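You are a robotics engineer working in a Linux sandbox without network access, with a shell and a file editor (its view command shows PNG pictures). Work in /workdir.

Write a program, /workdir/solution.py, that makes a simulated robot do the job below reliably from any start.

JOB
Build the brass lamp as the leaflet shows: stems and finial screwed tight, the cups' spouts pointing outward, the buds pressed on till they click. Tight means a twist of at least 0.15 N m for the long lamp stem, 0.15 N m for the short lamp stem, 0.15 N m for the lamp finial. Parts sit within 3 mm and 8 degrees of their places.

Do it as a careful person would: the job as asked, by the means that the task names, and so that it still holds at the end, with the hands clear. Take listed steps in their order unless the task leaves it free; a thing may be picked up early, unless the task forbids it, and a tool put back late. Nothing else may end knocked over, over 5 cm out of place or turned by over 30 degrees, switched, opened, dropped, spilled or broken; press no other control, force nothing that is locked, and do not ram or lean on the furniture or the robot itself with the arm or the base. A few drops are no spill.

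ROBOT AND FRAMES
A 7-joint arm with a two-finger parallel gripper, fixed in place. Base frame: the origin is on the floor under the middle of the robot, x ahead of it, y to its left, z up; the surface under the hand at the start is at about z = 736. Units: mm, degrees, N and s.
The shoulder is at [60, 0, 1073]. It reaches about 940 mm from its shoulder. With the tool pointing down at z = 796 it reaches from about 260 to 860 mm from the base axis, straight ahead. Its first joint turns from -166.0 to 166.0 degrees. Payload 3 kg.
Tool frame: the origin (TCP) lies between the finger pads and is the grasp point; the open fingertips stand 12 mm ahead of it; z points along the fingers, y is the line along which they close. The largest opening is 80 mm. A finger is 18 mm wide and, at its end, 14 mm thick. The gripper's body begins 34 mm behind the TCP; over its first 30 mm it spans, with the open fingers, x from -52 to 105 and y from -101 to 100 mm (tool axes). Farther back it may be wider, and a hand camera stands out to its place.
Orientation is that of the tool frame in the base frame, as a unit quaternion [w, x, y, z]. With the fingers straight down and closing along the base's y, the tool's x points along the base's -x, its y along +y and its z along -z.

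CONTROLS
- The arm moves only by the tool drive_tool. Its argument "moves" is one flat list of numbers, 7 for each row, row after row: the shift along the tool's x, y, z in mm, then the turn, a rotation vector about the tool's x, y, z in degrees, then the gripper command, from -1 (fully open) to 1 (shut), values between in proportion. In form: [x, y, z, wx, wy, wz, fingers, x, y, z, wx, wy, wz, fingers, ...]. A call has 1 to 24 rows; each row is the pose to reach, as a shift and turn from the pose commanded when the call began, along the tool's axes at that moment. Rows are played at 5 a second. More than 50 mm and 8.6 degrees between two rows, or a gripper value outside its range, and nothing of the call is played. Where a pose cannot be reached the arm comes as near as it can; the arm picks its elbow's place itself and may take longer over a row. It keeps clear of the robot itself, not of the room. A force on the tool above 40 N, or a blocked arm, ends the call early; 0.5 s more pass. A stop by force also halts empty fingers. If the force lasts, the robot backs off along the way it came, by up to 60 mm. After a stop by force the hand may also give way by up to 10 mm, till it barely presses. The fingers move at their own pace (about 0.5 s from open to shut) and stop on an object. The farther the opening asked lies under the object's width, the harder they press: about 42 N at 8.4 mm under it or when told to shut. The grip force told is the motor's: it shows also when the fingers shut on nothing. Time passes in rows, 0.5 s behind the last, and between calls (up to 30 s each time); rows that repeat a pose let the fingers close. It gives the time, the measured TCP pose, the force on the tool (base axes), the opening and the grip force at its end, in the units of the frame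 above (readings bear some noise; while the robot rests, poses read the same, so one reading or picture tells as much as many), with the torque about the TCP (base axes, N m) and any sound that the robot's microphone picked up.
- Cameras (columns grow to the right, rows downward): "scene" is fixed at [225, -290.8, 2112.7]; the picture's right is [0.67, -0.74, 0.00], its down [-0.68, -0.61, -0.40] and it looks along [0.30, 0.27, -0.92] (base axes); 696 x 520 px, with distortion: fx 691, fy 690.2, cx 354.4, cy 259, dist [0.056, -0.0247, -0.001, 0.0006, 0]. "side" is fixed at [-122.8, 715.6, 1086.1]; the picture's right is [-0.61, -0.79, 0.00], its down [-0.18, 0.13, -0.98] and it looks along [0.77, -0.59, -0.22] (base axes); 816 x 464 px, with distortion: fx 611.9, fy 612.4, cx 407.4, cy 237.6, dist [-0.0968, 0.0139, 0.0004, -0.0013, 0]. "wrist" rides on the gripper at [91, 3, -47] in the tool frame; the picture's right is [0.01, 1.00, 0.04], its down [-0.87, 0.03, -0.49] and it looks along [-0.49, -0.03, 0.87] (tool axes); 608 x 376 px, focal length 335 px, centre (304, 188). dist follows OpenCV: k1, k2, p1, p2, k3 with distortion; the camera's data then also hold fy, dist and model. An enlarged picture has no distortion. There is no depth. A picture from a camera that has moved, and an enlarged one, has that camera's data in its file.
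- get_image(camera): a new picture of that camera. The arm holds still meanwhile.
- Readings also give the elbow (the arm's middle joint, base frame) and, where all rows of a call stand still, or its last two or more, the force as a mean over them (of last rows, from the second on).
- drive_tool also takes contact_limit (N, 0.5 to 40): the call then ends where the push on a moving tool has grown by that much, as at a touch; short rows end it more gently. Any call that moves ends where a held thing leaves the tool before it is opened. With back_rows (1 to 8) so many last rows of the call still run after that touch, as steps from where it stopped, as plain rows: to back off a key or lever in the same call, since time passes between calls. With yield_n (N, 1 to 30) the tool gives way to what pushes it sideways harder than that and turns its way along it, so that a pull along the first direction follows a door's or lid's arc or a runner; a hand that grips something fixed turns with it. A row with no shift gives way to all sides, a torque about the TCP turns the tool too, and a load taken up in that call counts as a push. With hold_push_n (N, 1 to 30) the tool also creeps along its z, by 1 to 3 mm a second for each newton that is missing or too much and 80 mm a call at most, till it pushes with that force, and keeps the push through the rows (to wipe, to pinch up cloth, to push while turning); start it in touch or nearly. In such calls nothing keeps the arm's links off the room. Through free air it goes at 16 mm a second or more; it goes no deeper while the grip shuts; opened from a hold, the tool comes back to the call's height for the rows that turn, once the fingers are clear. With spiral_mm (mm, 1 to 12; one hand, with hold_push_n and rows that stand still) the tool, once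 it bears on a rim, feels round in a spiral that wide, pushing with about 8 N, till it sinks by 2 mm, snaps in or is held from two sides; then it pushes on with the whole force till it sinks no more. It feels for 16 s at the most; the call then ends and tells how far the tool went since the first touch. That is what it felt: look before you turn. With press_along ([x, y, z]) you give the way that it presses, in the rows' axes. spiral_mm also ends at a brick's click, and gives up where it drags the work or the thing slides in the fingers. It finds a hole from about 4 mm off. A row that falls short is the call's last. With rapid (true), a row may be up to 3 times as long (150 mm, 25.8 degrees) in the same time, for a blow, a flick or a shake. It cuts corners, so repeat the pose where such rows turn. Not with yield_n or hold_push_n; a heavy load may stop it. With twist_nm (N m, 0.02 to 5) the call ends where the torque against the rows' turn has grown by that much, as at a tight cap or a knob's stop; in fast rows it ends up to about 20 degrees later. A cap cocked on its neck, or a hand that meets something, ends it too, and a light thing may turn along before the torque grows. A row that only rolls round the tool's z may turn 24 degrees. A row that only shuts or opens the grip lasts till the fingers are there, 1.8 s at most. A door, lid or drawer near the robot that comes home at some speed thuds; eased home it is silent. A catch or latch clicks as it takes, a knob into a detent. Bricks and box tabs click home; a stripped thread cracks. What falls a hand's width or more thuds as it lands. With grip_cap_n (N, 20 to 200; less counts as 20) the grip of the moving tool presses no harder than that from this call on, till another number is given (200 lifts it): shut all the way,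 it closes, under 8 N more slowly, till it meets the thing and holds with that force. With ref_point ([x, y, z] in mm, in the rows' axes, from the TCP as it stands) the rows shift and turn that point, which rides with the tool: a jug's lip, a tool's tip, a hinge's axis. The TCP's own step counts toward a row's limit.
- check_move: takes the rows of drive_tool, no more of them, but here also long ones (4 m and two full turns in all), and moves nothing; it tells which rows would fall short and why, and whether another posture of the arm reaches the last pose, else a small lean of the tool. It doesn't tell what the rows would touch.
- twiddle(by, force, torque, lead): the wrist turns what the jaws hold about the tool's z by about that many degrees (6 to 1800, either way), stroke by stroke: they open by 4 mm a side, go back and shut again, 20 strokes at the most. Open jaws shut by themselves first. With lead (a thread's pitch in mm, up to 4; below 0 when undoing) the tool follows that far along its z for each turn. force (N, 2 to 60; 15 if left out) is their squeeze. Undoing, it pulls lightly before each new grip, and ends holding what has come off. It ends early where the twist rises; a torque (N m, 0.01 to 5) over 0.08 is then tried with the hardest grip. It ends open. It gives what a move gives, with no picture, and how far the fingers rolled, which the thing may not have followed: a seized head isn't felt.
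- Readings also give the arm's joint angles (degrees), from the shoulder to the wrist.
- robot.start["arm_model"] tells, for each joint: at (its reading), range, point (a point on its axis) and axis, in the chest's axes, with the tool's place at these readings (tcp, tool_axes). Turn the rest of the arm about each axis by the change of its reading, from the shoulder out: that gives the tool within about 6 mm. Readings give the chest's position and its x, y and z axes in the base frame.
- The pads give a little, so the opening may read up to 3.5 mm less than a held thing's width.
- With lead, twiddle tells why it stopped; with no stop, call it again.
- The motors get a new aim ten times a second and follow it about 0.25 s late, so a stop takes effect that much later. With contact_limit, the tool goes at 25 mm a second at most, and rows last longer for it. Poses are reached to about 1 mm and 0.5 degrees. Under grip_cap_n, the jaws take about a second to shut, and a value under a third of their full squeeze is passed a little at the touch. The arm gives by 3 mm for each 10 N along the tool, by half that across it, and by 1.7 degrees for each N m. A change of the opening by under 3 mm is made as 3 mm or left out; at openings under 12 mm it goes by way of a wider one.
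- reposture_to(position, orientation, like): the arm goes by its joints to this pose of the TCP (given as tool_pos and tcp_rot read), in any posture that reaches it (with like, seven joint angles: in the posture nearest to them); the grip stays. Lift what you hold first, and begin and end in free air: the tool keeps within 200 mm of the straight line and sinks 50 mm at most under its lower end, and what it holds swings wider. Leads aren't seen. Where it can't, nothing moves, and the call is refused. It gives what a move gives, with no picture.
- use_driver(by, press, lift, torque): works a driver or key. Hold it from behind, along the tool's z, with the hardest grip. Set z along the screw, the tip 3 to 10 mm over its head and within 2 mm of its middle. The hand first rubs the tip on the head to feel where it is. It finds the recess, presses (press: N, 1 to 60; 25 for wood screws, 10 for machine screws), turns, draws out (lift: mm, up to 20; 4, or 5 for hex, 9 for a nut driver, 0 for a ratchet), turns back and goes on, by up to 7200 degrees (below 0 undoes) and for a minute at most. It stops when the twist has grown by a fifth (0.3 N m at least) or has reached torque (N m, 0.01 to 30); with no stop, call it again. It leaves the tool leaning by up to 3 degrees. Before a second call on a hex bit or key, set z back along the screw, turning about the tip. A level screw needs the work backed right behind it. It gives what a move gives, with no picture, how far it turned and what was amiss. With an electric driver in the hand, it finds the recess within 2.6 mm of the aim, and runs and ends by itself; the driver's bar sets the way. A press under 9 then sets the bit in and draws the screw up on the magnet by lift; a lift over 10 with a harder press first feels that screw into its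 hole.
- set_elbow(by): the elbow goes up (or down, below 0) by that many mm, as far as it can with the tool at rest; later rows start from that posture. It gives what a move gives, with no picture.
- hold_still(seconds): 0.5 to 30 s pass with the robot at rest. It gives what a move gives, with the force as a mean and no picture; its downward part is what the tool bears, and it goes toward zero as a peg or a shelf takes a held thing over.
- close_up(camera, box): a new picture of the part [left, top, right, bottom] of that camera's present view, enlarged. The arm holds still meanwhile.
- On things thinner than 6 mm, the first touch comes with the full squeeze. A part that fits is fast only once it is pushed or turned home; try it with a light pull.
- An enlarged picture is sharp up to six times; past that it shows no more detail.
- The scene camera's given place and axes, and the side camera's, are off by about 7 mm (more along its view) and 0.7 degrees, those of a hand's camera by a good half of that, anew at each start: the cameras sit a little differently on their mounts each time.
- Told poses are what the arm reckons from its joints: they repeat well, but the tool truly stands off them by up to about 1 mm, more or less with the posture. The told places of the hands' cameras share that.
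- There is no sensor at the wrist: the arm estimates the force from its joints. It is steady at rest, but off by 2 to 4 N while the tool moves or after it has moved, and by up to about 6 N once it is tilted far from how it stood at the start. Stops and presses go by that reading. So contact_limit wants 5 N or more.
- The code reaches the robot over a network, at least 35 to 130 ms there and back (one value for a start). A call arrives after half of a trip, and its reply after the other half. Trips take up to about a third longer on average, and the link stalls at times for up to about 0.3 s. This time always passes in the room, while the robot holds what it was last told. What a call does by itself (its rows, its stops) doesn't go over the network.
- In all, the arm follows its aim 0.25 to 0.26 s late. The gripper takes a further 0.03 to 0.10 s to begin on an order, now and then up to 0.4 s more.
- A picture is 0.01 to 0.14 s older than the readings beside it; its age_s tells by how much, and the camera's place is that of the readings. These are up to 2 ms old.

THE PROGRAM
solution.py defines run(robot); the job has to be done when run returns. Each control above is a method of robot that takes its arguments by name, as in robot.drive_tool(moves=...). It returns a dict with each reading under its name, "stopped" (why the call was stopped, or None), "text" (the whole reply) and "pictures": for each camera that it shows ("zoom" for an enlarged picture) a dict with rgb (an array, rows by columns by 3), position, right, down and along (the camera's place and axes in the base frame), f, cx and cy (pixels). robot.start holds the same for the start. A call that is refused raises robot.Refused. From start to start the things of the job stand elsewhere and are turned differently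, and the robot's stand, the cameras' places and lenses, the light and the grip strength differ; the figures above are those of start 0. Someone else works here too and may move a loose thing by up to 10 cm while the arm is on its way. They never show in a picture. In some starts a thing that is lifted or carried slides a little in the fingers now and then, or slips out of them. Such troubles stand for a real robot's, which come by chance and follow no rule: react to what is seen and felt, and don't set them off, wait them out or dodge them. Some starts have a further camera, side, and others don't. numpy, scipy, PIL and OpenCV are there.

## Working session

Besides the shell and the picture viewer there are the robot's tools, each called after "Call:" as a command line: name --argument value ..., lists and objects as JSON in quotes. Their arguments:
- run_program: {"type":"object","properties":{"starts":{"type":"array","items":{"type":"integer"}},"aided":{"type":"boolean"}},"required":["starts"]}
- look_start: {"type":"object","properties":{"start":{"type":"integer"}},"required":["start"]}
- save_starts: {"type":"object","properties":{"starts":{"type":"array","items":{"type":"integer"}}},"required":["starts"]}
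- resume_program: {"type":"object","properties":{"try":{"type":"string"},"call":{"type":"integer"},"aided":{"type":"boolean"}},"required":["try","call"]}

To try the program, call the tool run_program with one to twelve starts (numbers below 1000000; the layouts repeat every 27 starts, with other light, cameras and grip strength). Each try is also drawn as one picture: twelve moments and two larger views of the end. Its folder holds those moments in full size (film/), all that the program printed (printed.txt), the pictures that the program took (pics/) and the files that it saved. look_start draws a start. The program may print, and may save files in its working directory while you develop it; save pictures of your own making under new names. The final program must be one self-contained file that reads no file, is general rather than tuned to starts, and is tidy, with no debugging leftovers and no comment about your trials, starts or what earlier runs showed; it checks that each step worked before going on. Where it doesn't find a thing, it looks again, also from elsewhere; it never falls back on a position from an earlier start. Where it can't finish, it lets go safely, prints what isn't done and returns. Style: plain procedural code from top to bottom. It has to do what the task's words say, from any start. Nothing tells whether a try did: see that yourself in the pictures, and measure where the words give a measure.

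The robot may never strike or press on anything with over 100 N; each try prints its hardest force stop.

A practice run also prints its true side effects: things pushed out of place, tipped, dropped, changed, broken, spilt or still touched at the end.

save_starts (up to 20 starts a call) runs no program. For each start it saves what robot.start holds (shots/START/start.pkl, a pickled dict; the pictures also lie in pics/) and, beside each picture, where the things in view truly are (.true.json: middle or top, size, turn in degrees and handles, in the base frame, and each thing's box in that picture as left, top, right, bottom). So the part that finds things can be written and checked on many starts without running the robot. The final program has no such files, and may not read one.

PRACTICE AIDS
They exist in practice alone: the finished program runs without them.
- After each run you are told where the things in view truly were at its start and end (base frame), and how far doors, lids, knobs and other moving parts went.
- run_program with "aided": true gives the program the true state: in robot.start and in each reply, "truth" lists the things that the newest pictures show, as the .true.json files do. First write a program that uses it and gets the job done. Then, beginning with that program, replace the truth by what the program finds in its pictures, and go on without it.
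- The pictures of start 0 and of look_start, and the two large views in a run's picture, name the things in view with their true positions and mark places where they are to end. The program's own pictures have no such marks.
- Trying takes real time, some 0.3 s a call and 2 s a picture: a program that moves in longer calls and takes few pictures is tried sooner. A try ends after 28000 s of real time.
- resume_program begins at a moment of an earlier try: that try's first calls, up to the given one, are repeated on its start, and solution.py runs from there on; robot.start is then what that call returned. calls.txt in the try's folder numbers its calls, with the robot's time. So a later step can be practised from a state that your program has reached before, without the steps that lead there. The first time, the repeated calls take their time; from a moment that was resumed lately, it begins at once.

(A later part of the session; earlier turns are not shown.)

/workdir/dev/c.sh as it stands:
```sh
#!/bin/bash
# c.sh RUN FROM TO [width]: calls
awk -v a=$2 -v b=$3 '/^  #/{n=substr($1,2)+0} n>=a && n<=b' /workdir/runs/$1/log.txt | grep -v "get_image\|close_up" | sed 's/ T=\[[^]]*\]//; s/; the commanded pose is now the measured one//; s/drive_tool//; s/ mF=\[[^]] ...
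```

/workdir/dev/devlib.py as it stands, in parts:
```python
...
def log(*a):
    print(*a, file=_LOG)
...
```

Call:
run_program --starts '[139,143,144,145,146,147,148,149,150,151,152,153]' --aided true

```text
start 139: the program ran to its end; ended at 1565 s after 808 calls; force stops 0; side effects: none; picture: runs/026_start139/film.png
truly, at the start (base frame, mm): lamp foot middle [469.0, 503.0, 774.0], turned 127.0 degrees; round drip dish middle [710.0, 451.0, 756.0], turned 131.0 degrees; five-armed lamp branch middle [304.0, 794.0, 764.0], turned 72.0 degrees; five-lipped oil bowl middle [822.0, 326.0, 757.0], turned -5.0 degrees; spouted oil cup middle [445.0, 250.0, 748.0], turned 126.0 degrees; spouted oil cup middle [565.0, 174.0, 748.0], turned -76.0 degrees; spouted oil cup middle [781.0, 159.0, 748.0], turned -19.0 degrees; spouted oil cup middle [587.0, 297.0, 756.0], turned -21.0 degrees; spouted oil cup middle [656.0, 237.0, 756.0], turned -30.0 degrees; long lamp stem middle [293.0, 587.0, 764.0], turned 43.0 degrees; short lamp stem middle [328.0, 655.0, 785.0], turned 88.0 degrees; lamp finial middle [524.0, 615.0, 754.0], turned 175.0 degrees; lamp bud middle [633.0, 426.0, 759.0], turned 131.0 degrees; lamp bud middle [511.0, 372.0, 756.0], turned 80.0 degrees; lamp bud middle [645.0, 352.0, 756.0], turned 49.0 degrees; lamp bud middle [756.0, 256.0, 756.0], turned -111.0 degrees
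truly, at the end (base frame, mm): lamp foot middle [474.0, 504.0, 774.0], turned 118.0 degrees; round drip dish middle [474.0, 505.0, 788.0], turned 112.0 degrees; five-armed lamp branch middle [480.0, 501.0, 870.0], turned -113.0 degrees; five-lipped oil bowl middle [473.0, 504.0, 929.0], turned -113.0 degrees; spouted oil cup middle [433.0, 569.0, 874.0], turned 122.0 degrees; spouted oil cup middle [524.0, 562.0, 874.0], turned 49.0 degrees; spouted oil cup middle [545.0, 474.0, 874.0], turned -22.0 degrees; spouted oil cup middle [467.0, 427.0, 874.0], turned -94.0 degrees; spouted oil cup middle [398.0, 486.0, 874.0], turned -166.0 degrees; long lamp stem middle [474.0, 504.0, 841.0], turned 4.0 degrees; short lamp stem middle [474.0, 504.0, 912.0], turned -53.0 degrees; lamp finial middle [474.0, 504.0, 964.0], turned 126.0 degrees; lamp bud middle [467.0, 432.0, 888.0], turned 71.0 degrees; lamp bud middle [540.0, 475.0, 888.0], turned 107.0 degrees; lamp bud middle [520.0, 558.0, 888.0], turned -126.0 degrees; lamp bud middle [436.0, 565.0, 888.0], turned 113.0 degrees
Trying again: the finial left the fingers
The lamp is built.

start 143: the program ran to its end; ended at 1910 s after 1043 calls; force stops 0; side effects: none; picture: runs/026_start143/film.png
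truly, at the start (base frame, mm): lamp foot middle [614.0, 404.0, 781.0], turned -150.0 degrees; round drip dish middle [801.0, 282.0, 764.0], turned 120.0 degrees; five-armed lamp branch middle [476.0, 728.0, 771.0], turned 37.0 degrees; five-lipped oil bowl middle [870.0, 164.0, 764.0], turned 120.0 degrees; spouted oil cup middle [716.0, 178.0, 763.0], turned -40.0 degrees; spouted oil cup middle [807.0, -7.0, 755.0], turned 112.0 degrees; spouted oil cup middle [486.0, 20.0, 755.0], turned -141.0 degrees; spouted oil cup middle [557.0, 109.0, 755.0], turned 150.0 degrees; spouted oil cup middle [657.0, -78.0, 755.0], turned -137.0 degrees; long lamp stem middle [429.0, 484.0, 771.0], turned 81.0 degrees; short lamp stem middle [481.0, 555.0, 769.0], turned -76.0 degrees; lamp finial middle [579.0, 635.0, 770.0], turned -21.0 degrees; lamp bud middle [919.0, 112.0, 764.0], turned -64.0 degrees; lamp bud middle [746.0, 228.0, 767.0], turned 120.0 degrees; lamp bud middle [645.0, 253.0, 764.0], turned -139.0 degrees; lamp bud middle [611.0, 197.0, 764.0], turned 78.0 degrees
truly, at the end (base frame, mm): lamp foot middle [538.0, 360.0, 781.0], turned -155.0 degrees; round drip dish middle [538.0, 361.0, 796.0], turned 82.0 degrees; five-armed lamp branch middle [544.0, 357.0, 878.0], turned -123.0 degrees; five-lipped oil bowl middle [539.0, 361.0, 936.0], turned 20.0 degrees; spouted oil cup middle [461.0, 356.0, 881.0], turned -177.0 degrees; spouted oil cup middle [598.0, 409.0, 881.0], turned 39.0 degrees; spouted oil cup middle [511.0, 432.0, 881.0], turned 114.0 degrees; spouted oil cup middle [603.0, 319.0, 881.0], turned -29.0 degrees; spouted oil cup middle [518.0, 286.0, 881.0], turned -105.0 degrees; long lamp stem middle [538.0, 360.0, 849.0], turned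 139.0 degrees; short lamp stem middle [538.0, 360.0, 919.0], turned 108.0 degrees; lamp finial middle [538.0, 360.0, 972.0], turned -79.0 degrees; lamp bud middle [594.0, 406.0, 896.0], turned 49.0 degrees; lamp bud middle [466.0, 357.0, 896.0], turned 15.0 degrees; lamp bud middle [519.0, 291.0, 896.0], turned -122.0 degrees; lamp bud middle [512.0, 428.0, 896.0], turned -43.0 degrees
Trying again: the views of the foot disagree
Trying again: the cup left the fingers
Trying again: the bud left the fingers
Not done: a cup is turned amiss

start 144: the program ran to its end; ended at 1701 s after 924 calls; force stops 0; side effects: none; picture: runs/026_start144/film.png
truly, at the start (base frame, mm): lamp foot middle [494.0, 315.0, 773.0], turned -90.0 degrees; round drip dish middle [765.0, 297.0, 755.0], turned 126.0 degrees; five-armed lamp branch middle [413.0, 693.0, 763.0], turned -98.0 degrees; five-lipped oil bowl middle [917.0, 161.0, 756.0], turned 167.0 degrees; spouted oil cup middle [655.0, 159.0, 755.0], turned 118.0 degrees; spouted oil cup middle [712.0, 62.0, 755.0], turned -144.0 degrees; spouted oil cup middle [695.0, -19.0, 752.0], turned -6.0 degrees; spouted oil cup middle [558.0, 173.0, 755.0], turned 86.0 degrees; spouted oil cup middle [782.0, 4.0, 747.0], turned -4.0 degrees; long lamp stem middle [438.0, 440.0, 755.0], turned 94.0 degrees; short lamp stem middle [427.0, 541.0, 760.0], turned -19.0 degrees; lamp finial middle [574.0, 645.0, 761.0], turned 171.0 degrees; lamp bud middle [633.0, 260.0, 755.0], turned 153.0 degrees; lamp bud middle [837.0, 133.0, 755.0], turned 94.0 degrees; lamp bud middle [744.0, 197.0, 758.0], turned 126.0 degrees; lamp bud middle [781.0, 115.0, 755.0], turned 133.0 degrees
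truly, at the end (base frame, mm): lamp foot middle [491.0, 308.0, 773.0], turned -97.0 degrees; round drip dish middle [491.0, 309.0, 787.0], turned 108.0 degrees; five-armed lamp branch middle [489.0, 302.0, 870.0], turned 161.0 degrees; five-lipped oil bowl middle [492.0, 309.0, 928.0], turned 14.0 degrees; spouted oil cup middle [466.0, 235.0, 873.0], turned -109.0 degrees; spouted oil cup middle [414.0, 310.0, 873.0], turned 179.0 degrees; spouted oil cup middle [469.0, 382.0, 873.0], turned 108.0 degrees; spouted oil cup middle [555.0, 354.0, 873.0], turned 35.0 degrees; spouted oil cup middle [553.0, 263.0, 873.0], turned -36.0 degrees; long lamp stem middle [491.0, 308.0, 840.0], turned 175.0 degrees; short lamp stem middle [491.0, 308.0, 911.0], turned -96.0 degrees; lamp finial middle [491.0, 308.0, 963.0], turned -87.0 degrees; lamp bud middle [550.0, 350.0, 888.0], turned 13.0 degrees; lamp bud middle [549.0, 266.0, 888.0], turned 156.0 degrees; lamp bud middle [468.0, 240.0, 888.0], turned 90.0 degrees; lamp bud middle [470.0, 377.0, 888.0], turned 108.0 degrees
Trying again: the dish left the fingers
The lamp is built.

start 145: the program ran to its end; ended at 2164 s after 1172 calls; force stops 0; side effects: none; picture: runs/026_start145/film.png
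truly, at the start (base frame, mm): lamp foot middle [690.0, -18.0, 774.0], turned 88.0 degrees; round drip dish middle [754.0, -214.0, 757.0], turned 87.0 degrees; five-armed lamp branch middle [713.0, 319.0, 764.0], turned 2.0 degrees; five-lipped oil bowl middle [786.0, -428.0, 757.0], turned -82.0 degrees; spouted oil cup middle [489.0, -253.0, 748.0], turned -31.0 degrees; spouted oil cup middle [608.0, -384.0, 756.0], turned 54.0 degrees; spouted oil cup middle [571.0, -463.0, 748.0], turned -27.0 degrees; spouted oil cup middle [604.0, -194.0, 756.0], turned -52.0 degrees; spouted oil cup middle [336.0, -278.0, 748.0], turned -137.0 degrees; long lamp stem middle [545.0, 155.0, 764.0], turned 72.0 degrees; short lamp stem middle [622.0, 142.0, 785.0], turned 174.0 degrees; lamp finial middle [772.0, 113.0, 763.0], turned 27.0 degrees; lamp bud middle [711.0, -344.0, 757.0], turned 122.0 degrees; lamp bud middle [639.0, -265.0, 757.0], turned 47.0 degrees; lamp bud middle [546.0, -172.0, 757.0], turned 92.0 degrees; lamp bud middle [544.0, -136.0, 757.0], turned 114.0 degrees
truly, at the end (base frame, mm): lamp foot middle [687.0, -19.0, 774.0], turned 74.0 degrees; round drip dish middle [687.0, -19.0, 789.0], turned 82.0 degrees; five-armed lamp branch middle [694.0, -17.0, 871.0], turned -80.0 degrees; five-lipped oil bowl middle [687.0, -19.0, 929.0], turned 137.0 degrees; spouted oil cup middle [763.0, -6.0, 874.0], turned 11.0 degrees; spouted oil cup middle [633.0, -75.0, 874.0], turned -134.0 degrees; spouted oil cup middle [723.0, -88.0, 874.0], turned -62.0 degrees; spouted oil cup middle [618.0, 15.0, 874.0], turned 154.0 degrees; spouted oil cup middle [698.0, 58.0, 874.0], turned 82.0 degrees; long lamp stem middle [687.0, -19.0, 842.0], turned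 -175.0 degrees; short lamp stem middle [687.0, -19.0, 912.0], turned 70.0 degrees; lamp finial middle [687.0, -19.0, 965.0], turned 68.0 degrees; lamp bud middle [697.0, 53.0, 889.0], turned -48.0 degrees; lamp bud middle [637.0, -71.0, 889.0], turned 30.0 degrees; lamp bud middle [721.0, -82.0, 889.0], turned -83.0 degrees; lamp bud middle [758.0, -6.0, 889.0], turned -162.0 degrees
Trying again: the long stem isn't where it was
Trying again: the long stem left the fingers
Trying again: the cup left the fingers
Trying again: the bud left the fingers
The lamp is built.

start 146: the program ran to its end; ended at 1801 s after 976 calls; force stops 0; side effects: none; picture: runs/026_start146/film.png
truly, at the start (base frame, mm): lamp foot middle [494.0, 427.0, 779.0], turned 127.0 degrees; round drip dish middle [715.0, 347.0, 762.0], turned 127.0 degrees; five-armed lamp branch middle [333.0, 759.0, 769.0], turned 148.0 degrees; five-lipped oil bowl middle [797.0, 239.0, 762.0], turned 127.0 degrees; spouted oil cup middle [582.0, 176.0, 761.0], turned 23.0 degrees; spouted oil cup middle [675.0, 189.0, 761.0], turned -31.0 degrees; spouted oil cup middle [566.0, 28.0, 753.0], turned 76.0 degrees; spouted oil cup middle [584.0, 279.0, 761.0], turned -103.0 degrees; spouted oil cup middle [759.0, 49.0, 753.0], turned -106.0 degrees; long lamp stem middle [273.0, 478.0, 761.0], turned 132.0 degrees; short lamp stem middle [432.0, 527.0, 766.0], turned -122.0 degrees; lamp finial middle [576.0, 521.0, 760.0], turned 87.0 degrees; lamp bud middle [742.0, 139.0, 762.0], turned -43.0 degrees; lamp bud middle [760.0, 186.0, 762.0], turned -166.0 degrees; lamp bud middle [817.0, 178.0, 762.0], turned -43.0 degrees; lamp bud middle [900.0, 176.0, 754.0], turned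 41.0 degrees
truly, at the end (base frame, mm): lamp foot middle [494.0, 425.0, 779.0], turned 124.0 degrees; round drip dish middle [494.0, 426.0, 794.0], turned 92.0 degrees; five-armed lamp branch middle [490.0, 431.0, 876.0], turned 30.0 degrees; five-lipped oil bowl middle [494.0, 425.0, 934.0], turned 29.0 degrees; spouted oil cup middle [545.0, 483.0, 879.0], turned 48.0 degrees; spouted oil cup middle [564.0, 394.0, 879.0], turned -24.0 degrees; spouted oil cup middle [456.0, 492.0, 879.0], turned 120.0 degrees; spouted oil cup middle [418.0, 410.0, 879.0], turned -168.0 degrees; spouted oil cup middle [486.0, 348.0, 879.0], turned -97.0 degrees; long lamp stem middle [494.0, 425.0, 847.0], turned -163.0 degrees; short lamp stem middle [494.0, 425.0, 917.0], turned 119.0 degrees; lamp finial middle [494.0, 425.0, 970.0], turned -64.0 degrees; lamp bud middle [423.0, 411.0, 894.0], turned -162.0 degrees; lamp bud middle [458.0, 488.0, 894.0], turned 141.0 degrees; lamp bud middle [486.0, 354.0, 894.0], turned -88.0 degrees; lamp bud middle [542.0, 479.0, 894.0], turned 90.0 degrees
Trying again: the fingers missed the cup
The lamp is built.

start 147: the program ran to its end; ended at 1526 s after 747 calls; force stops 0; side effects: none; picture: runs/026_start147/film.png
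truly, at the start (base frame, mm): lamp foot middle [326.0, 627.0, 769.0], turned 160.0 degrees; round drip dish middle [558.0, 614.0, 752.0], turned 147.0 degrees; five-armed lamp branch middle [61.0, 818.0, 759.0], turned -53.0 degrees; five-lipped oil bowl middle [744.0, 538.0, 752.0], turned 72.0 degrees; spouted oil cup middle [459.0, 404.0, 751.0], turned -175.0 degrees; spouted oil cup middle [544.0, 353.0, 751.0], turned 172.0 degrees; spouted oil cup middle [559.0, 245.0, 743.0], turned 157.0 degrees; spouted oil cup middle [457.0, 508.0, 751.0], turned -6.0 degrees; spouted oil cup middle [659.0, 293.0, 743.0], turned -104.0 degrees; long lamp stem middle [152.0, 553.0, 751.0], turned 172.0 degrees; short lamp stem middle [188.0, 694.0, 780.0], turned -148.0 degrees; lamp finial middle [408.0, 761.0, 750.0], turned -118.0 degrees; lamp bud middle [643.0, 450.0, 752.0], turned -98.0 degrees; lamp bud middle [533.0, 541.0, 755.0], turned 147.0 degrees; lamp bud middle [575.0, 514.0, 755.0], turned 147.0 degrees; lamp bud middle [617.0, 486.0, 755.0], turned 147.0 degrees
truly, at the end (base frame, mm): lamp foot middle [327.0, 626.0, 769.0], turned 148.0 degrees; round drip dish middle [327.0, 627.0, 784.0], turned 141.0 degrees; five-armed lamp branch middle [321.0, 623.0, 866.0], turned 123.0 degrees; five-lipped oil bowl middle [326.0, 627.0, 924.0], turned -166.0 degrees; spouted oil cup middle [347.0, 553.0, 869.0], turned -75.0 degrees; spouted oil cup middle [267.0, 675.0, 869.0], turned 142.0 degrees; spouted oil cup middle [354.0, 699.0, 869.0], turned 69.0 degrees; spouted oil cup middle [263.0, 584.0, 869.0], turned -146.0 degrees; spouted oil cup middle [404.0, 623.0, 869.0], turned -2.0 degrees; long lamp stem middle [327.0, 626.0, 837.0], turned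 31.0 degrees; short lamp stem middle [327.0, 626.0, 907.0], turned 95.0 degrees; lamp finial middle [327.0, 626.0, 960.0], turned 143.0 degrees; lamp bud middle [352.0, 694.0, 884.0], turned 85.0 degrees; lamp bud middle [267.0, 587.0, 884.0], turned 26.0 degrees; lamp bud middle [399.0, 623.0, 884.0], turned -139.0 degrees; lamp bud middle [346.0, 557.0, 884.0], turned -146.0 degrees
The lamp is built.

start 148: the program ran to its end; ended at 1553 s after 839 calls; force stops 0; side effects: none; picture: runs/026_start148/film.png
truly, at the start (base frame, mm): lamp foot middle [564.0, 390.0, 775.0], turned 132.0 degrees; round drip dish middle [783.0, 311.0, 758.0], turned 127.0 degrees; five-armed lamp branch middle [360.0, 705.0, 765.0], turned -176.0 degrees; five-lipped oil bowl middle [917.0, 195.0, 758.0], turned 139.0 degrees; spouted oil cup middle [494.0, 109.0, 749.0], turned 115.0 degrees; spouted oil cup middle [740.0, -49.0, 749.0], turned -48.0 degrees; spouted oil cup middle [687.0, 67.0, 757.0], turned 30.0 degrees; spouted oil cup middle [688.0, 205.0, 757.0], turned 130.0 degrees; spouted oil cup middle [566.0, 16.0, 749.0], turned -63.0 degrees; long lamp stem middle [374.0, 419.0, 757.0], turned 154.0 degrees; short lamp stem middle [468.0, 532.0, 786.0], turned 14.0 degrees; lamp finial middle [685.0, 453.0, 756.0], turned 64.0 degrees; lamp bud middle [705.0, 290.0, 761.0], turned 127.0 degrees; lamp bud middle [618.0, 235.0, 758.0], turned 13.0 degrees; lamp bud middle [582.0, 292.0, 749.0], turned -52.0 degrees; lamp bud middle [796.0, 171.0, 761.0], turned 127.0 degrees
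truly, at the end (base frame, mm): lamp foot middle [537.0, 449.0, 775.0], turned 133.0 degrees; round drip dish middle [537.0, 451.0, 790.0], turned 93.0 degrees; five-armed lamp branch middle [531.0, 448.0, 872.0], turned 99.0 degrees; five-lipped oil bowl middle [538.0, 450.0, 930.0], turned 25.0 degrees; spouted oil cup middle [501.0, 518.0, 875.0], turned 118.0 degrees; spouted oil cup middle [460.0, 437.0, 875.0], turned -170.0 degrees; spouted oil cup middle [591.0, 505.0, 875.0], turned 45.0 degrees; spouted oil cup middle [526.0, 373.0, 875.0], turned -98.0 degrees; spouted oil cup middle [606.0, 415.0, 875.0], turned -27.0 degrees; long lamp stem middle [537.0, 449.0, 843.0], turned -166.0 degrees; short lamp stem middle [537.0, 449.0, 913.0], turned -91.0 degrees; lamp finial middle [537.0, 449.0, 965.0], turned -67.0 degrees; lamp bud middle [466.0, 438.0, 890.0], turned 11.0 degrees; lamp bud middle [588.0, 501.0, 890.0], turned -152.0 degrees; lamp bud middle [602.0, 417.0, 890.0], turned -1.0 degrees; lamp bud middle [527.0, 378.0, 890.0], turned -170.0 degrees
Trying again: the views of the foot disagree
The lamp is built.

start 149: the program ran to its end; ended at 1740 s after 904 calls; force stops 0; side effects: none; picture: runs/026_start149/film.png
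truly, at the start (base frame, mm): lamp foot middle [211.0, 625.0, 777.0], turned 164.0 degrees; round drip dish middle [424.0, 698.0, 759.0], turned 166.0 degrees; five-armed lamp branch middle [-121.0, 796.0, 767.0], turned -159.0 degrees; five-lipped oil bowl middle [604.0, 702.0, 760.0], turned 31.0 degrees; spouted oil cup middle [350.0, 513.0, 759.0], turned -59.0 degrees; spouted oil cup middle [591.0, 415.0, 753.0], turned -12.0 degrees; spouted oil cup middle [521.0, 456.0, 759.0], turned -91.0 degrees; spouted oil cup middle [371.0, 583.0, 759.0], turned 174.0 degrees; spouted oil cup middle [634.0, 517.0, 751.0], turned 178.0 degrees; long lamp stem middle [70.0, 542.0, 759.0], turned 99.0 degrees; short lamp stem middle [-42.0, 694.0, 764.0], turned 176.0 degrees; lamp finial middle [72.0, 778.0, 766.0], turned 20.0 degrees; lamp bud middle [376.0, 633.0, 762.0], turned 166.0 degrees; lamp bud middle [433.0, 578.0, 759.0], turned 29.0 degrees; lamp bud middle [303.0, 557.0, 751.0], turned -98.0 degrees; lamp bud middle [558.0, 633.0, 759.0], turned 19.0 degrees
truly, at the end (base frame, mm): lamp foot middle [211.0, 623.0, 777.0], turned 160.0 degrees; round drip dish middle [211.0, 623.0, 791.0], turned 163.0 degrees; five-armed lamp branch middle [212.0, 629.0, 874.0], turned -11.0 degrees; five-lipped oil bowl middle [211.0, 622.0, 932.0], turned -87.0 degrees; spouted oil cup middle [155.0, 570.0, 877.0], turned -137.0 degrees; spouted oil cup middle [143.0, 659.0, 877.0], turned 152.0 degrees; spouted oil cup middle [244.0, 553.0, 877.0], turned -65.0 degrees; spouted oil cup middle [225.0, 698.0, 877.0], turned 80.0 degrees; spouted oil cup middle [287.0, 632.0, 877.0], turned 7.0 degrees; long lamp stem middle [211.0, 623.0, 844.0], turned -130.0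 degrees; short lamp stem middle [211.0, 623.0, 915.0], turned -43.0 degrees; lamp finial middle [211.0, 623.0, 967.0], turned -53.0 degrees; lamp bud middle [158.0, 573.0, 892.0], turned 62.0 degrees; lamp bud middle [224.0, 693.0, 892.0], turned 63.0 degrees; lamp bud middle [282.0, 631.0, 892.0], turned -46.0 degrees; lamp bud middle [148.0, 657.0, 892.0], turned -35.0 degrees
Trying again: the fingers missed the finial
The lamp is built.

start 150: the program ran to its end; ended at 2013 s after 1101 calls; force stops 0; side effects: none; picture: runs/026_start150/film.png
truly, at the start (base frame, mm): lamp foot middle [561.0, 116.0, 772.0], turned -21.0 degrees; round drip dish middle [761.0, 9.0, 754.0], turned 105.0 degrees; five-armed lamp branch middle [528.0, 536.0, 762.0], turned -32.0 degrees; five-lipped oil bowl middle [805.0, -167.0, 755.0], turned 76.0 degrees; spouted oil cup middle [463.0, -88.0, 746.0], turned 5.0 degrees; spouted oil cup middle [567.0, -154.0, 754.0], turned -20.0 degrees; spouted oil cup middle [648.0, -83.0, 754.0], turned 14.0 degrees; spouted oil cup middle [620.0, -11.0, 754.0], turned -3.0 degrees; spouted oil cup middle [695.0, -278.0, 746.0], turned 161.0 degrees; long lamp stem middle [443.0, 304.0, 762.0], turned -78.0 degrees; short lamp stem middle [501.0, 371.0, 759.0], turned 152.0 degrees; lamp finial middle [725.0, 194.0, 752.0], turned -19.0 degrees; lamp bud middle [680.0, 20.0, 757.0], turned 105.0 degrees; lamp bud middle [706.0, -167.0, 754.0], turned -28.0 degrees; lamp bud middle [729.0, -205.0, 754.0], turned -69.0 degrees; lamp bud middle [719.0, -125.0, 757.0], turned 105.0 degrees
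truly, at the end (base frame, mm): lamp foot middle [560.0, 113.0, 772.0], turned -20.0 degrees; round drip dish middle [561.0, 114.0, 786.0], turned 81.0 degrees; five-armed lamp branch middle [564.0, 108.0, 869.0], turned -147.0 degrees; five-lipped oil bowl middle [561.0, 114.0, 927.0], turned -4.0 degrees; spouted oil cup middle [564.0, 191.0, 872.0], turned 88.0 degrees; spouted oil cup middle [602.0, 49.0, 872.0], turned -56.0 degrees; spouted oil cup middle [634.0, 135.0, 872.0], turned 16.0 degrees; spouted oil cup middle [512.0, 53.0, 872.0], turned -129.0 degrees; spouted oil cup middle [488.0, 141.0, 872.0], turned 159.0 degrees; long lamp stem middle [560.0, 113.0, 839.0], turned -119.0 degrees; short lamp stem middle [560.0, 113.0, 910.0], turned 90.0 degrees; lamp finial middle [560.0, 113.0, 962.0], turned 125.0 degrees; lamp bud middle [515.0, 58.0, 887.0], turned -106.0 degrees; lamp bud middle [563.0, 186.0, 887.0], turned 94.0 degrees; lamp bud middle [600.0, 54.0, 887.0], turned -64.0 degrees; lamp bud middle [493.0, 139.0, 887.0], turned -32.0 degrees
Trying again: the bud left the fingers
Trying again: the bud left the fingers
The lamp is built.

start 151: the program ran to its end; ended at 1444 s after 758 calls; force stops 0; side effects: none; picture: runs/026_start151/film.png
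truly, at the start (base frame, mm): lamp foot middle [609.0, 83.0, 770.0], turned 97.0 degrees; round drip dish middle [769.0, -98.0, 752.0], turned 93.0 degrees; five-armed lamp branch middle [674.0, 427.0, 760.0], turned -137.0 degrees; five-lipped oil bowl middle [827.0, -282.0, 753.0], turned -144.0 degrees; spouted oil cup middle [393.0, -157.0, 744.0], turned -150.0 degrees; spouted oil cup middle [628.0, -343.0, 744.0], turned -82.0 degrees; spouted oil cup middle [609.0, -257.0, 752.0], turned -168.0 degrees; spouted oil cup middle [577.0, -186.0, 752.0], turned -177.0 degrees; spouted oil cup middle [445.0, -275.0, 744.0], turned -51.0 degrees; long lamp stem middle [440.0, 231.0, 752.0], turned 24.0 degrees; short lamp stem middle [625.0, 297.0, 781.0], turned 3.0 degrees; lamp finial middle [702.0, 228.0, 751.0], turned 39.0 degrees; lamp bud middle [595.0, -39.0, 752.0], turned -76.0 degrees; lamp bud middle [711.0, -283.0, 752.0], turned -137.0 degrees; lamp bud middle [539.0, -57.0, 752.0], turned -171.0 degrees; lamp bud middle [662.0, -219.0, 752.0], turned 16.0 degrees
truly, at the end (base frame, mm): lamp foot middle [608.0, 82.0, 770.0], turned 75.0 degrees; round drip dish middle [608.0, 82.0, 784.0], turned 76.0 degrees; five-armed lamp branch middle [603.0, 77.0, 867.0], turned 137.0 degrees; five-lipped oil bowl middle [607.0, 82.0, 925.0], turned 134.0 degrees; spouted oil cup middle [617.0, 159.0, 870.0], turned 84.0 degrees; spouted oil cup middle [538.0, 114.0, 870.0], turned 155.0 degrees; spouted oil cup middle [645.0, 14.0, 870.0], turned -60.0 degrees; spouted oil cup middle [555.0, 25.0, 870.0], turned -133.0 degrees; spouted oil cup middle [683.0, 96.0, 870.0], turned 11.0 degrees; long lamp stem middle [608.0, 82.0, 837.0], turned -116.0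 degrees; short lamp stem middle [608.0, 82.0, 908.0], turned -112.0 degrees; lamp finial middle [608.0, 82.0, 960.0], turned -101.0 degrees; lamp bud middle [558.0, 29.0, 885.0], turned -152.0 degrees; lamp bud middle [643.0, 19.0, 885.0], turned -46.0 degrees; lamp bud middle [678.0, 96.0, 885.0], turned -6.0 degrees; lamp bud middle [616.0, 153.0, 885.0], turned 114.0 degrees
The lamp is built.

start 152: the program ran to its end; ended at 1534 s after 754 calls; force stops 0; side effects: none; picture: runs/026_start152/film.png
truly, at the start (base frame, mm): lamp foot middle [541.0, 21.0, 773.0], turned 97.0 degrees; round drip dish middle [770.0, -170.0, 755.0], turned 100.0 degrees; five-armed lamp branch middle [597.0, 372.0, 763.0], turned -179.0 degrees; five-lipped oil bowl middle [784.0, -369.0, 756.0], turned -96.0 degrees; spouted oil cup middle [471.0, -245.0, 747.0], turned 89.0 degrees; spouted oil cup middle [625.0, -390.0, 755.0], turned -83.0 degrees; spouted oil cup middle [431.0, -343.0, 747.0], turned 134.0 degrees; spouted oil cup middle [590.0, -213.0, 755.0], turned -148.0 degrees; spouted oil cup middle [614.0, -462.0, 747.0], turned 146.0 degrees; long lamp stem middle [429.0, 144.0, 755.0], turned 113.0 degrees; short lamp stem middle [601.0, 191.0, 784.0], turned -1.0 degrees; lamp finial middle [763.0, -18.0, 753.0], turned 117.0 degrees; lamp bud middle [676.0, -355.0, 755.0], turned 171.0 degrees; lamp bud middle [664.0, -265.0, 755.0], turned -90.0 degrees; lamp bud middle [774.0, -297.0, 755.0], turned -50.0 degrees; lamp bud middle [717.0, -300.0, 758.0], turned 100.0 degrees
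truly, at the end (base frame, mm): lamp foot middle [537.0, 19.0, 773.0], turned 96.0 degrees; round drip dish middle [537.0, 19.0, 787.0], turned 107.0 degrees; five-armed lamp branch middle [531.0, 22.0, 870.0], turned 59.0 degrees; five-lipped oil bowl middle [536.0, 19.0, 928.0], turned -160.0 degrees; spouted oil cup middle [554.0, 94.0, 873.0], turned 78.0 degrees; spouted oil cup middle [470.0, 58.0, 873.0], turned 149.0 degrees; spouted oil cup middle [614.0, 26.0, 873.0], turned 5.0 degrees; spouted oil cup middle [567.0, -53.0, 873.0], turned -67.0 degrees; spouted oil cup middle [479.0, -33.0, 873.0], turned -139.0 degrees; long lamp stem middle [537.0, 19.0, 840.0], turned 167.0 degrees; short lamp stem middle [537.0, 19.0, 911.0], turned -119.0 degrees; lamp finial middle [537.0, 19.0, 963.0], turned 60.0 degrees; lamp bud middle [609.0, 25.0, 888.0], turned 20.0 degrees; lamp bud middle [566.0, -48.0, 888.0], turned -80.0 degrees; lamp bud middle [553.0, 89.0, 888.0], turned 77.0 degrees; lamp bud middle [475.0, 55.0, 888.0], turned -13.0 degrees
The lamp is built.

start 153: the program ran to its end; ended at 1741 s after 961 calls; force stops 0; side effects: none; picture: runs/026_start153/film.png
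truly, at the start (base frame, mm): lamp foot middle [585.0, 42.0, 772.0], turned -168.0 degrees; round drip dish middle [727.0, -142.0, 755.0], turned 90.0 degrees; five-armed lamp branch middle [640.0, 440.0, 762.0], turned 53.0 degrees; five-lipped oil bowl middle [766.0, -303.0, 755.0], turned -38.0 degrees; spouted oil cup middle [514.0, -148.0, 754.0], turned 77.0 degrees; spouted oil cup middle [561.0, -237.0, 754.0], turned 156.0 degrees; spouted oil cup middle [500.0, -249.0, 754.0], turned 135.0 degrees; spouted oil cup middle [389.0, -114.0, 746.0], turned 132.0 degrees; spouted oil cup middle [583.0, -399.0, 746.0], turned -125.0 degrees; long lamp stem middle [458.0, 278.0, 754.0], turned -94.0 degrees; short lamp stem middle [616.0, 264.0, 760.0], turned 46.0 degrees; lamp finial middle [744.0, 209.0, 761.0], turned -71.0 degrees; lamp bud middle [574.0, -112.0, 755.0], turned 60.0 degrees; lamp bud middle [658.0, -318.0, 755.0], turned 2.0 degrees; lamp bud middle [491.0, -50.0, 747.0], turned 103.0 degrees; lamp bud middle [651.0, -261.0, 758.0], turned 90.0 degrees
truly, at the end (base frame, mm): lamp foot middle [585.0, 42.0, 772.0], turned -170.0 degrees; round drip dish middle [584.0, 42.0, 787.0], turned 88.0 degrees; five-armed lamp branch middle [586.0, 48.0, 869.0], turned -11.0 degrees; five-lipped oil bowl middle [584.0, 41.0, 927.0], turned -157.0 degrees; spouted oil cup middle [662.0, 51.0, 872.0], turned 6.0 degrees; spouted oil cup middle [528.0, -12.0, 872.0], turned -136.0 degrees; spouted oil cup middle [618.0, -29.0, 872.0], turned -65.0 degrees; spouted oil cup middle [600.0, 117.0, 872.0], turned 80.0 degrees; spouted oil cup middle [518.0, 79.0, 872.0], turned 151.0 degrees; long lamp stem middle [585.0, 42.0, 840.0], turned 156.0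 degrees; short lamp stem middle [585.0, 42.0, 910.0], turned 75.0 degrees; lamp finial middle [585.0, 42.0, 963.0], turned 146.0 degrees; lamp bud middle [532.0, -8.0, 887.0], turned -115.0 degrees; lamp bud middle [615.0, -24.0, 887.0], turned 98.0 degrees; lamp bud middle [656.0, 50.0, 887.0], turned 72.0 degrees; lamp bud middle [522.0, 76.0, 887.0], turned -17.0 degrees
Trying again: the fingers missed the cup
The lamp is built.
```

```bash
cd /workdir && cat > dev/ang.py <<'E'
import glob,re,sys
w=lambda a:(a+180)%360-180
for f in sorted(glob.glob(f'/workdir/runs/{sys.argv[1]}_*/log.txt')):
    catch={}; out=''; b0=None
    for l in open(f):
        if l.startswith(('CAUGHT','SCREW')):
            y=eval(l[l.index('['):])
            if None in y: out+=' ?'; continue
            rel={'long':y[2]-y[0],'short':y[4]-y[2],'finial':y[6]-y[4]}
            if l.startswith('CAUGHT'):
                k=l.split()[1]; catch[k]=rel[k]+60; out+=f' | {k}'; seen=False; b0=y[5]-y[3]
            elif 'torque' in l or seen:
                out+=(f" +{float(l.split()[1]):.0f}{'T' if 'torque' in l else ''}" if seen else '')+' '+'/'.join(f'{w(catch[x]-rel[x]):.0f}' for x in catch)+(f' b{w(y[5]-y[3]-b0):.0f}' if k=='finial' else ''); seen=True
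    print(f[-11:-8],out)
E
python3 dev/ang.py 026; python3 dev/seq.py 026_start143; grep "TWIST" runs/026_start143/log.txt | tail -32 | cut -c1-80
```

```text
139  | long 13 +1T 15 | short 17/12 +1T 24/13 | finial 19/17/14 b-3 +1T 23/21/15 b-7
143  | long 18 +0T 20 | short 21/15 +1T 27/18 | finial 27/21/10 b-2 +1T 27/24/12 b-6
144  | long 14 +1T 15 | short 20/13 +1T 24/12 | finial 23/19/12 b-6 +1T 23/21/13 b-8
145  | long 6 +1T 8 | short 11/14 +2T 16/17 | finial 15/18/10 b0 +1T 15/22/14 b-4
146  | long 4 +1T 7 | short 9/19 +1T 13/21 | finial 12/25/16 b-3 +1T 12/28/18 b-6
147  | long 3 +1T 4 | short 6/11 +1T 11/13 | finial 9/17/15 b-3 +2T 10/21/17 b-7
148  | long 13 +20 13 | short 15/18 +1T 18/18 | finial 18/22/18 b-5 +2T 19/26/18 b-7
149  | long 10 +1T 13 | short 13/13 +1T 16/14 | finial 17/20/11 b-6 +1T 19/21/14 b-8
150  | long 14 +20 14 | short 18/15 +1T 20/16 | finial 20/18/10 b-2 +1T 20/23/12 b-6
151  | long 7 +1T 7 | short 9/9 +2T 13/14 | finial 14/20/12 b-7 +2T 14/21/17 b-8
152  | long 5 +1T 7 | short 9/11 +20 13/13 | finial 12/19/15 b-5 +1T 14/21/14 b-8
153  | long -1 +2T 2 | short 5/14 +20 7/14 | finial 8/18/14 b-4 +1T 8/21/14 b-7
026_start143 <<33 views of foot disagree >> | 107 dish ON | 134 bud/90 r2 | 166 bud/90 r2 | 192 short/92 r1 L35 | 218 long/90 r1 L44 | 244 long ON4.1 sp4.0 scr414 scr0 | 282 branch L20 ON | 310 short ON3.9 sp3.9 scr260 scr1 | 348 cup ON | 369 cup ON | 390 cup ON | 415 cup <<419 cup left fingers >> | 461 cup ON | 492 cup ON t2.9 | 529 bud ON | 553 bud/90 r1 L48 | 578 bud ON | 602 bud/90 r1 L48 | 628 bud <<632 bud left fingers >> | 672 bud/90 r2 | 698 bud/90 r1 L48 down(2) | 724 bud ON | 745 bud/90 r2 | 769 bud/90 r1 L32 | 793 bud/90 r1 L32 | 821 bud ON | 843 bud/90 r2 L32 | 867 bud/90 r1 L43 | 891 bud ON t-4.6 t2.9 t2.2 t2.6 | 937 bowl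 L20 ON t-170.8 t2.6 | 964 finial/90 r2 L18 | 988 finial/90 r1 L30 | 1012 finial ON7.3 sp7.2 scr209 scr1 t-171.2 t2.6 t-7.0
   TWIST cup [ 0.59 -0.06 -0.4 ] 0.2 score 0.79 yaw -176.9
   TWIST cup [ 0.26  0.81 -0.44] 1.4 score 0.77 yaw -103.6
   TWIST cup [-0.41  0.03 -0.63] -0.1 score 0.72 yaw -33.1
   TWIST cup [-0.79 -0.41 -0.5 ] -0.7 score 0.62 yaw 38.2
   TWIST cup [ 0.02  0.78 -0.09] 2.9 score 0.91 yaw 113.8
   TWIST cup [ 0.58  0.1  -0.49] -0.1 score 0.79 yaw -176.7
   TWIST cup [ 0.27  0.86 -0.43] -0.0 score 0.75 yaw -104.6
   TWIST cup [ 0.09  0.15 -0.19] -4.6 score 0.65 yaw -37.2
   TWIST cup [-0.54  0.69 -0.35] 0.1 score 0.59 yaw 39.5
   TWIST cup [ 0.17  0.92 -0.29] 2.9 score 0.91 yaw 114.3
   TWIST cup [ 0.5   0.13 -0.38] 0.1 score 0.79 yaw -176.4
   TWIST cup [ 0.04  0.84 -0.32] 0.4 score 0.77 yaw -104.1
   TWIST cup [-0.29  0.03 -0.53] 2.2 score 0.68 yaw -30.3
   TWIST cup [-0.56  0.37 -0.44] 0.1 score 0.55 yaw 39.6
   TWIST cup [ 0.11  0.65 -0.16] 2.6 score 0.90 yaw 114.1
   TWIST cup [ 0.36  0.11 -0.39] -0.3 score 0.83 yaw -176.7
   TWIST cup [-0.04  0.67 -0.34] -0.4 score 0.75 yaw -104.9
   TWIST cup [-0.49  0.21 -0.22] 1.1 score 0.68 yaw -31.3
   TWIST cup [-0.42  0.28 -0.62] -170.8 score 0.53 yaw -131.3
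   TWIST cup [ 0.01  0.64 -0.14] 2.6 score 0.90 yaw 114.2
   TWIST bowl [ 0.25 -0.31 -0.97] 0.1 score 0.91 yaw -63.4
   TWIST cup [ 1.43 -0.01 -0.23] 0.1 score 0.80 yaw -176.6
   TWIST cup [ 0.15  1.27 -0.17] 0.3 score 0.74 yaw -104.4
   TWIST cup [-1.14  0.75 -0.14] 0.9 score 0.69 yaw -31.7
   TWIST cup [-0.18  0.53 -0.55] -171.2 score 0.48 yaw -131.8
   TWIST cup [ 0.03  0.66 -0.28] 2.6 score 0.84 yaw 113.9
   TWIST bowl [ 0.17 -0.27 -1.21] -7.0 score 0.92 yaw 1.3
```

```bash
cd /workdir && dev/c.sh 026_start143 948 958 150 | head -30; grep -n "get_image" runs/026_start143/calls.txt | awk '$1+0>948 && $1+0<960' ; cat dev/v.py
```

```text
LAMP [537.52 361.63 747.89] [-0.09 -0.11 -0.36] turn 0.0 score 0.87
  #949  contact_limit=7 n=3 to=[-3.1,-0.2,8.9,0.0,-0.0,-0.0,1.0] -> t=1601.4 p=[536.7,360.8,983.0] F=[-0.9,-0.2,-1.6] op=21.1 gf=31.7 q=[42,25,-5,93,1
  #950  contact_limit=7 n=18 to=[-12.1,0.0,33.0,0.0,-0.0,-0.0,1.0] -> stopped=stopped in row 18: TOUCH the tool got t=1605.7 p=[537.3,360.6,952.1] F=[
SLIP ON bowl -0.4 [-0.42 -0.61  0.31]
  #951  n=2 to=[0.0,0.0,0.0,0.0,0.0,0.0,0.1] -> t=1606.9 p=[537.3,360.6,952.1] F=[-0.8,0.4,-0.6] op=35.1 gf=0.0 q=[43,27,-7,95,2,77,-3]
  #952  n=4 to=[24.1,0.0,-65.7,0.0,0.0,0.0,0.1] -> t=1608.2 p=[537.3,360.8,1022.3] F=[1.3,0.9,-1.8] op=35.1 gf=0.0 q=[43,23,-7,90,2,85,-2]
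CHECKPOINT 952 built 15 cpu 100
  #953  n=16 to=[13.8,-27.1,-2.4,-36.5,10.9,72.7,0.1] -> t=1612.1 p=[544.4,332.1,1029.4] F=[-0.4,-0.7,-1.3] op=35.1 gf=0.1 q=[36,16,-12,104,35,77,53]
  #955  n=15 to=[10.3,-2.7,5.3,33.6,-14.1,-72.9,0.1] -> t=1615.8 p=[533.8,338.2,1029.9] F=[2.0,-0.7,-0.9] op=35.1 gf=0.1 q=[43,17,-8,98,2,80,-3]
  #957  n=16 to=[-35.1,40.6,-9.0,35.7,13.8,-77.4,0.1] -> t=1619.6 p=[538.1,392.2,1029.2] F=[-0.9,-1.1,0.1] op=35.1 gf=0.1 q=[48,19,0,100,-33,73,-60]
LAMP [537.5  361.64 747.71] [-0.03  0.01 -0.18] turn 0.0 score 0.80
   TWIST cup [ 0.36  0.11 -0.39] -0.3 score 0.83 yaw -176.7
   TWIST cup [-0.04  0.67 -0.34] -0.4 score 0.75 yaw -104.9
   TWIST cup [-0.49  0.21 -0.22] 1.1 score 0.68 yaw -31.3
   TWIST cup [-0.42  0.28 -0.62] -170.8 score 0.53 yaw -131.3
   TWIST cup [ 0.01  0.64 -0.14] 2.6 score 0.90 yaw 114.2
   TWIST bowl [ 0.25 -0.31 -0.97] 0.1 score 0.91 yaw -63.4
CHECKPOINT 958 built 15 cpu 101
954:954 1612.1 s get_image
956:956 1615.8 s get_image
958:958 1619.7 s get_image
"""v.py RUN COLS W calls...: pictures with the brass edges"""
from off import *
run=sys.argv[1]; ims=[]
for a in sys.argv[4:]:
    lo,*hi=map(int,a.split('-')); state_before(run,lo); S['held']=None
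    for v in load_views(run,lo,hi[0] if hi else lo):
        im=draw(v,[],1); cv2.drawContours(im,cv2.findContours(v['fingers'],1,1)[0],-1,(255,0,255),1); cv2.putText(im,str(v['n']),(4,18),0,0.7,(0,255,255),2); ims.append(im)
mont(ims,'../tmp/m.png',int(sys.argv[2]),int(sys.argv[3]))
```

```bash
cd /workdir/dev && python3 v.py 026_start143 2 608 954 956 958 516-522 >/dev/null
```

```text
(no output)
```

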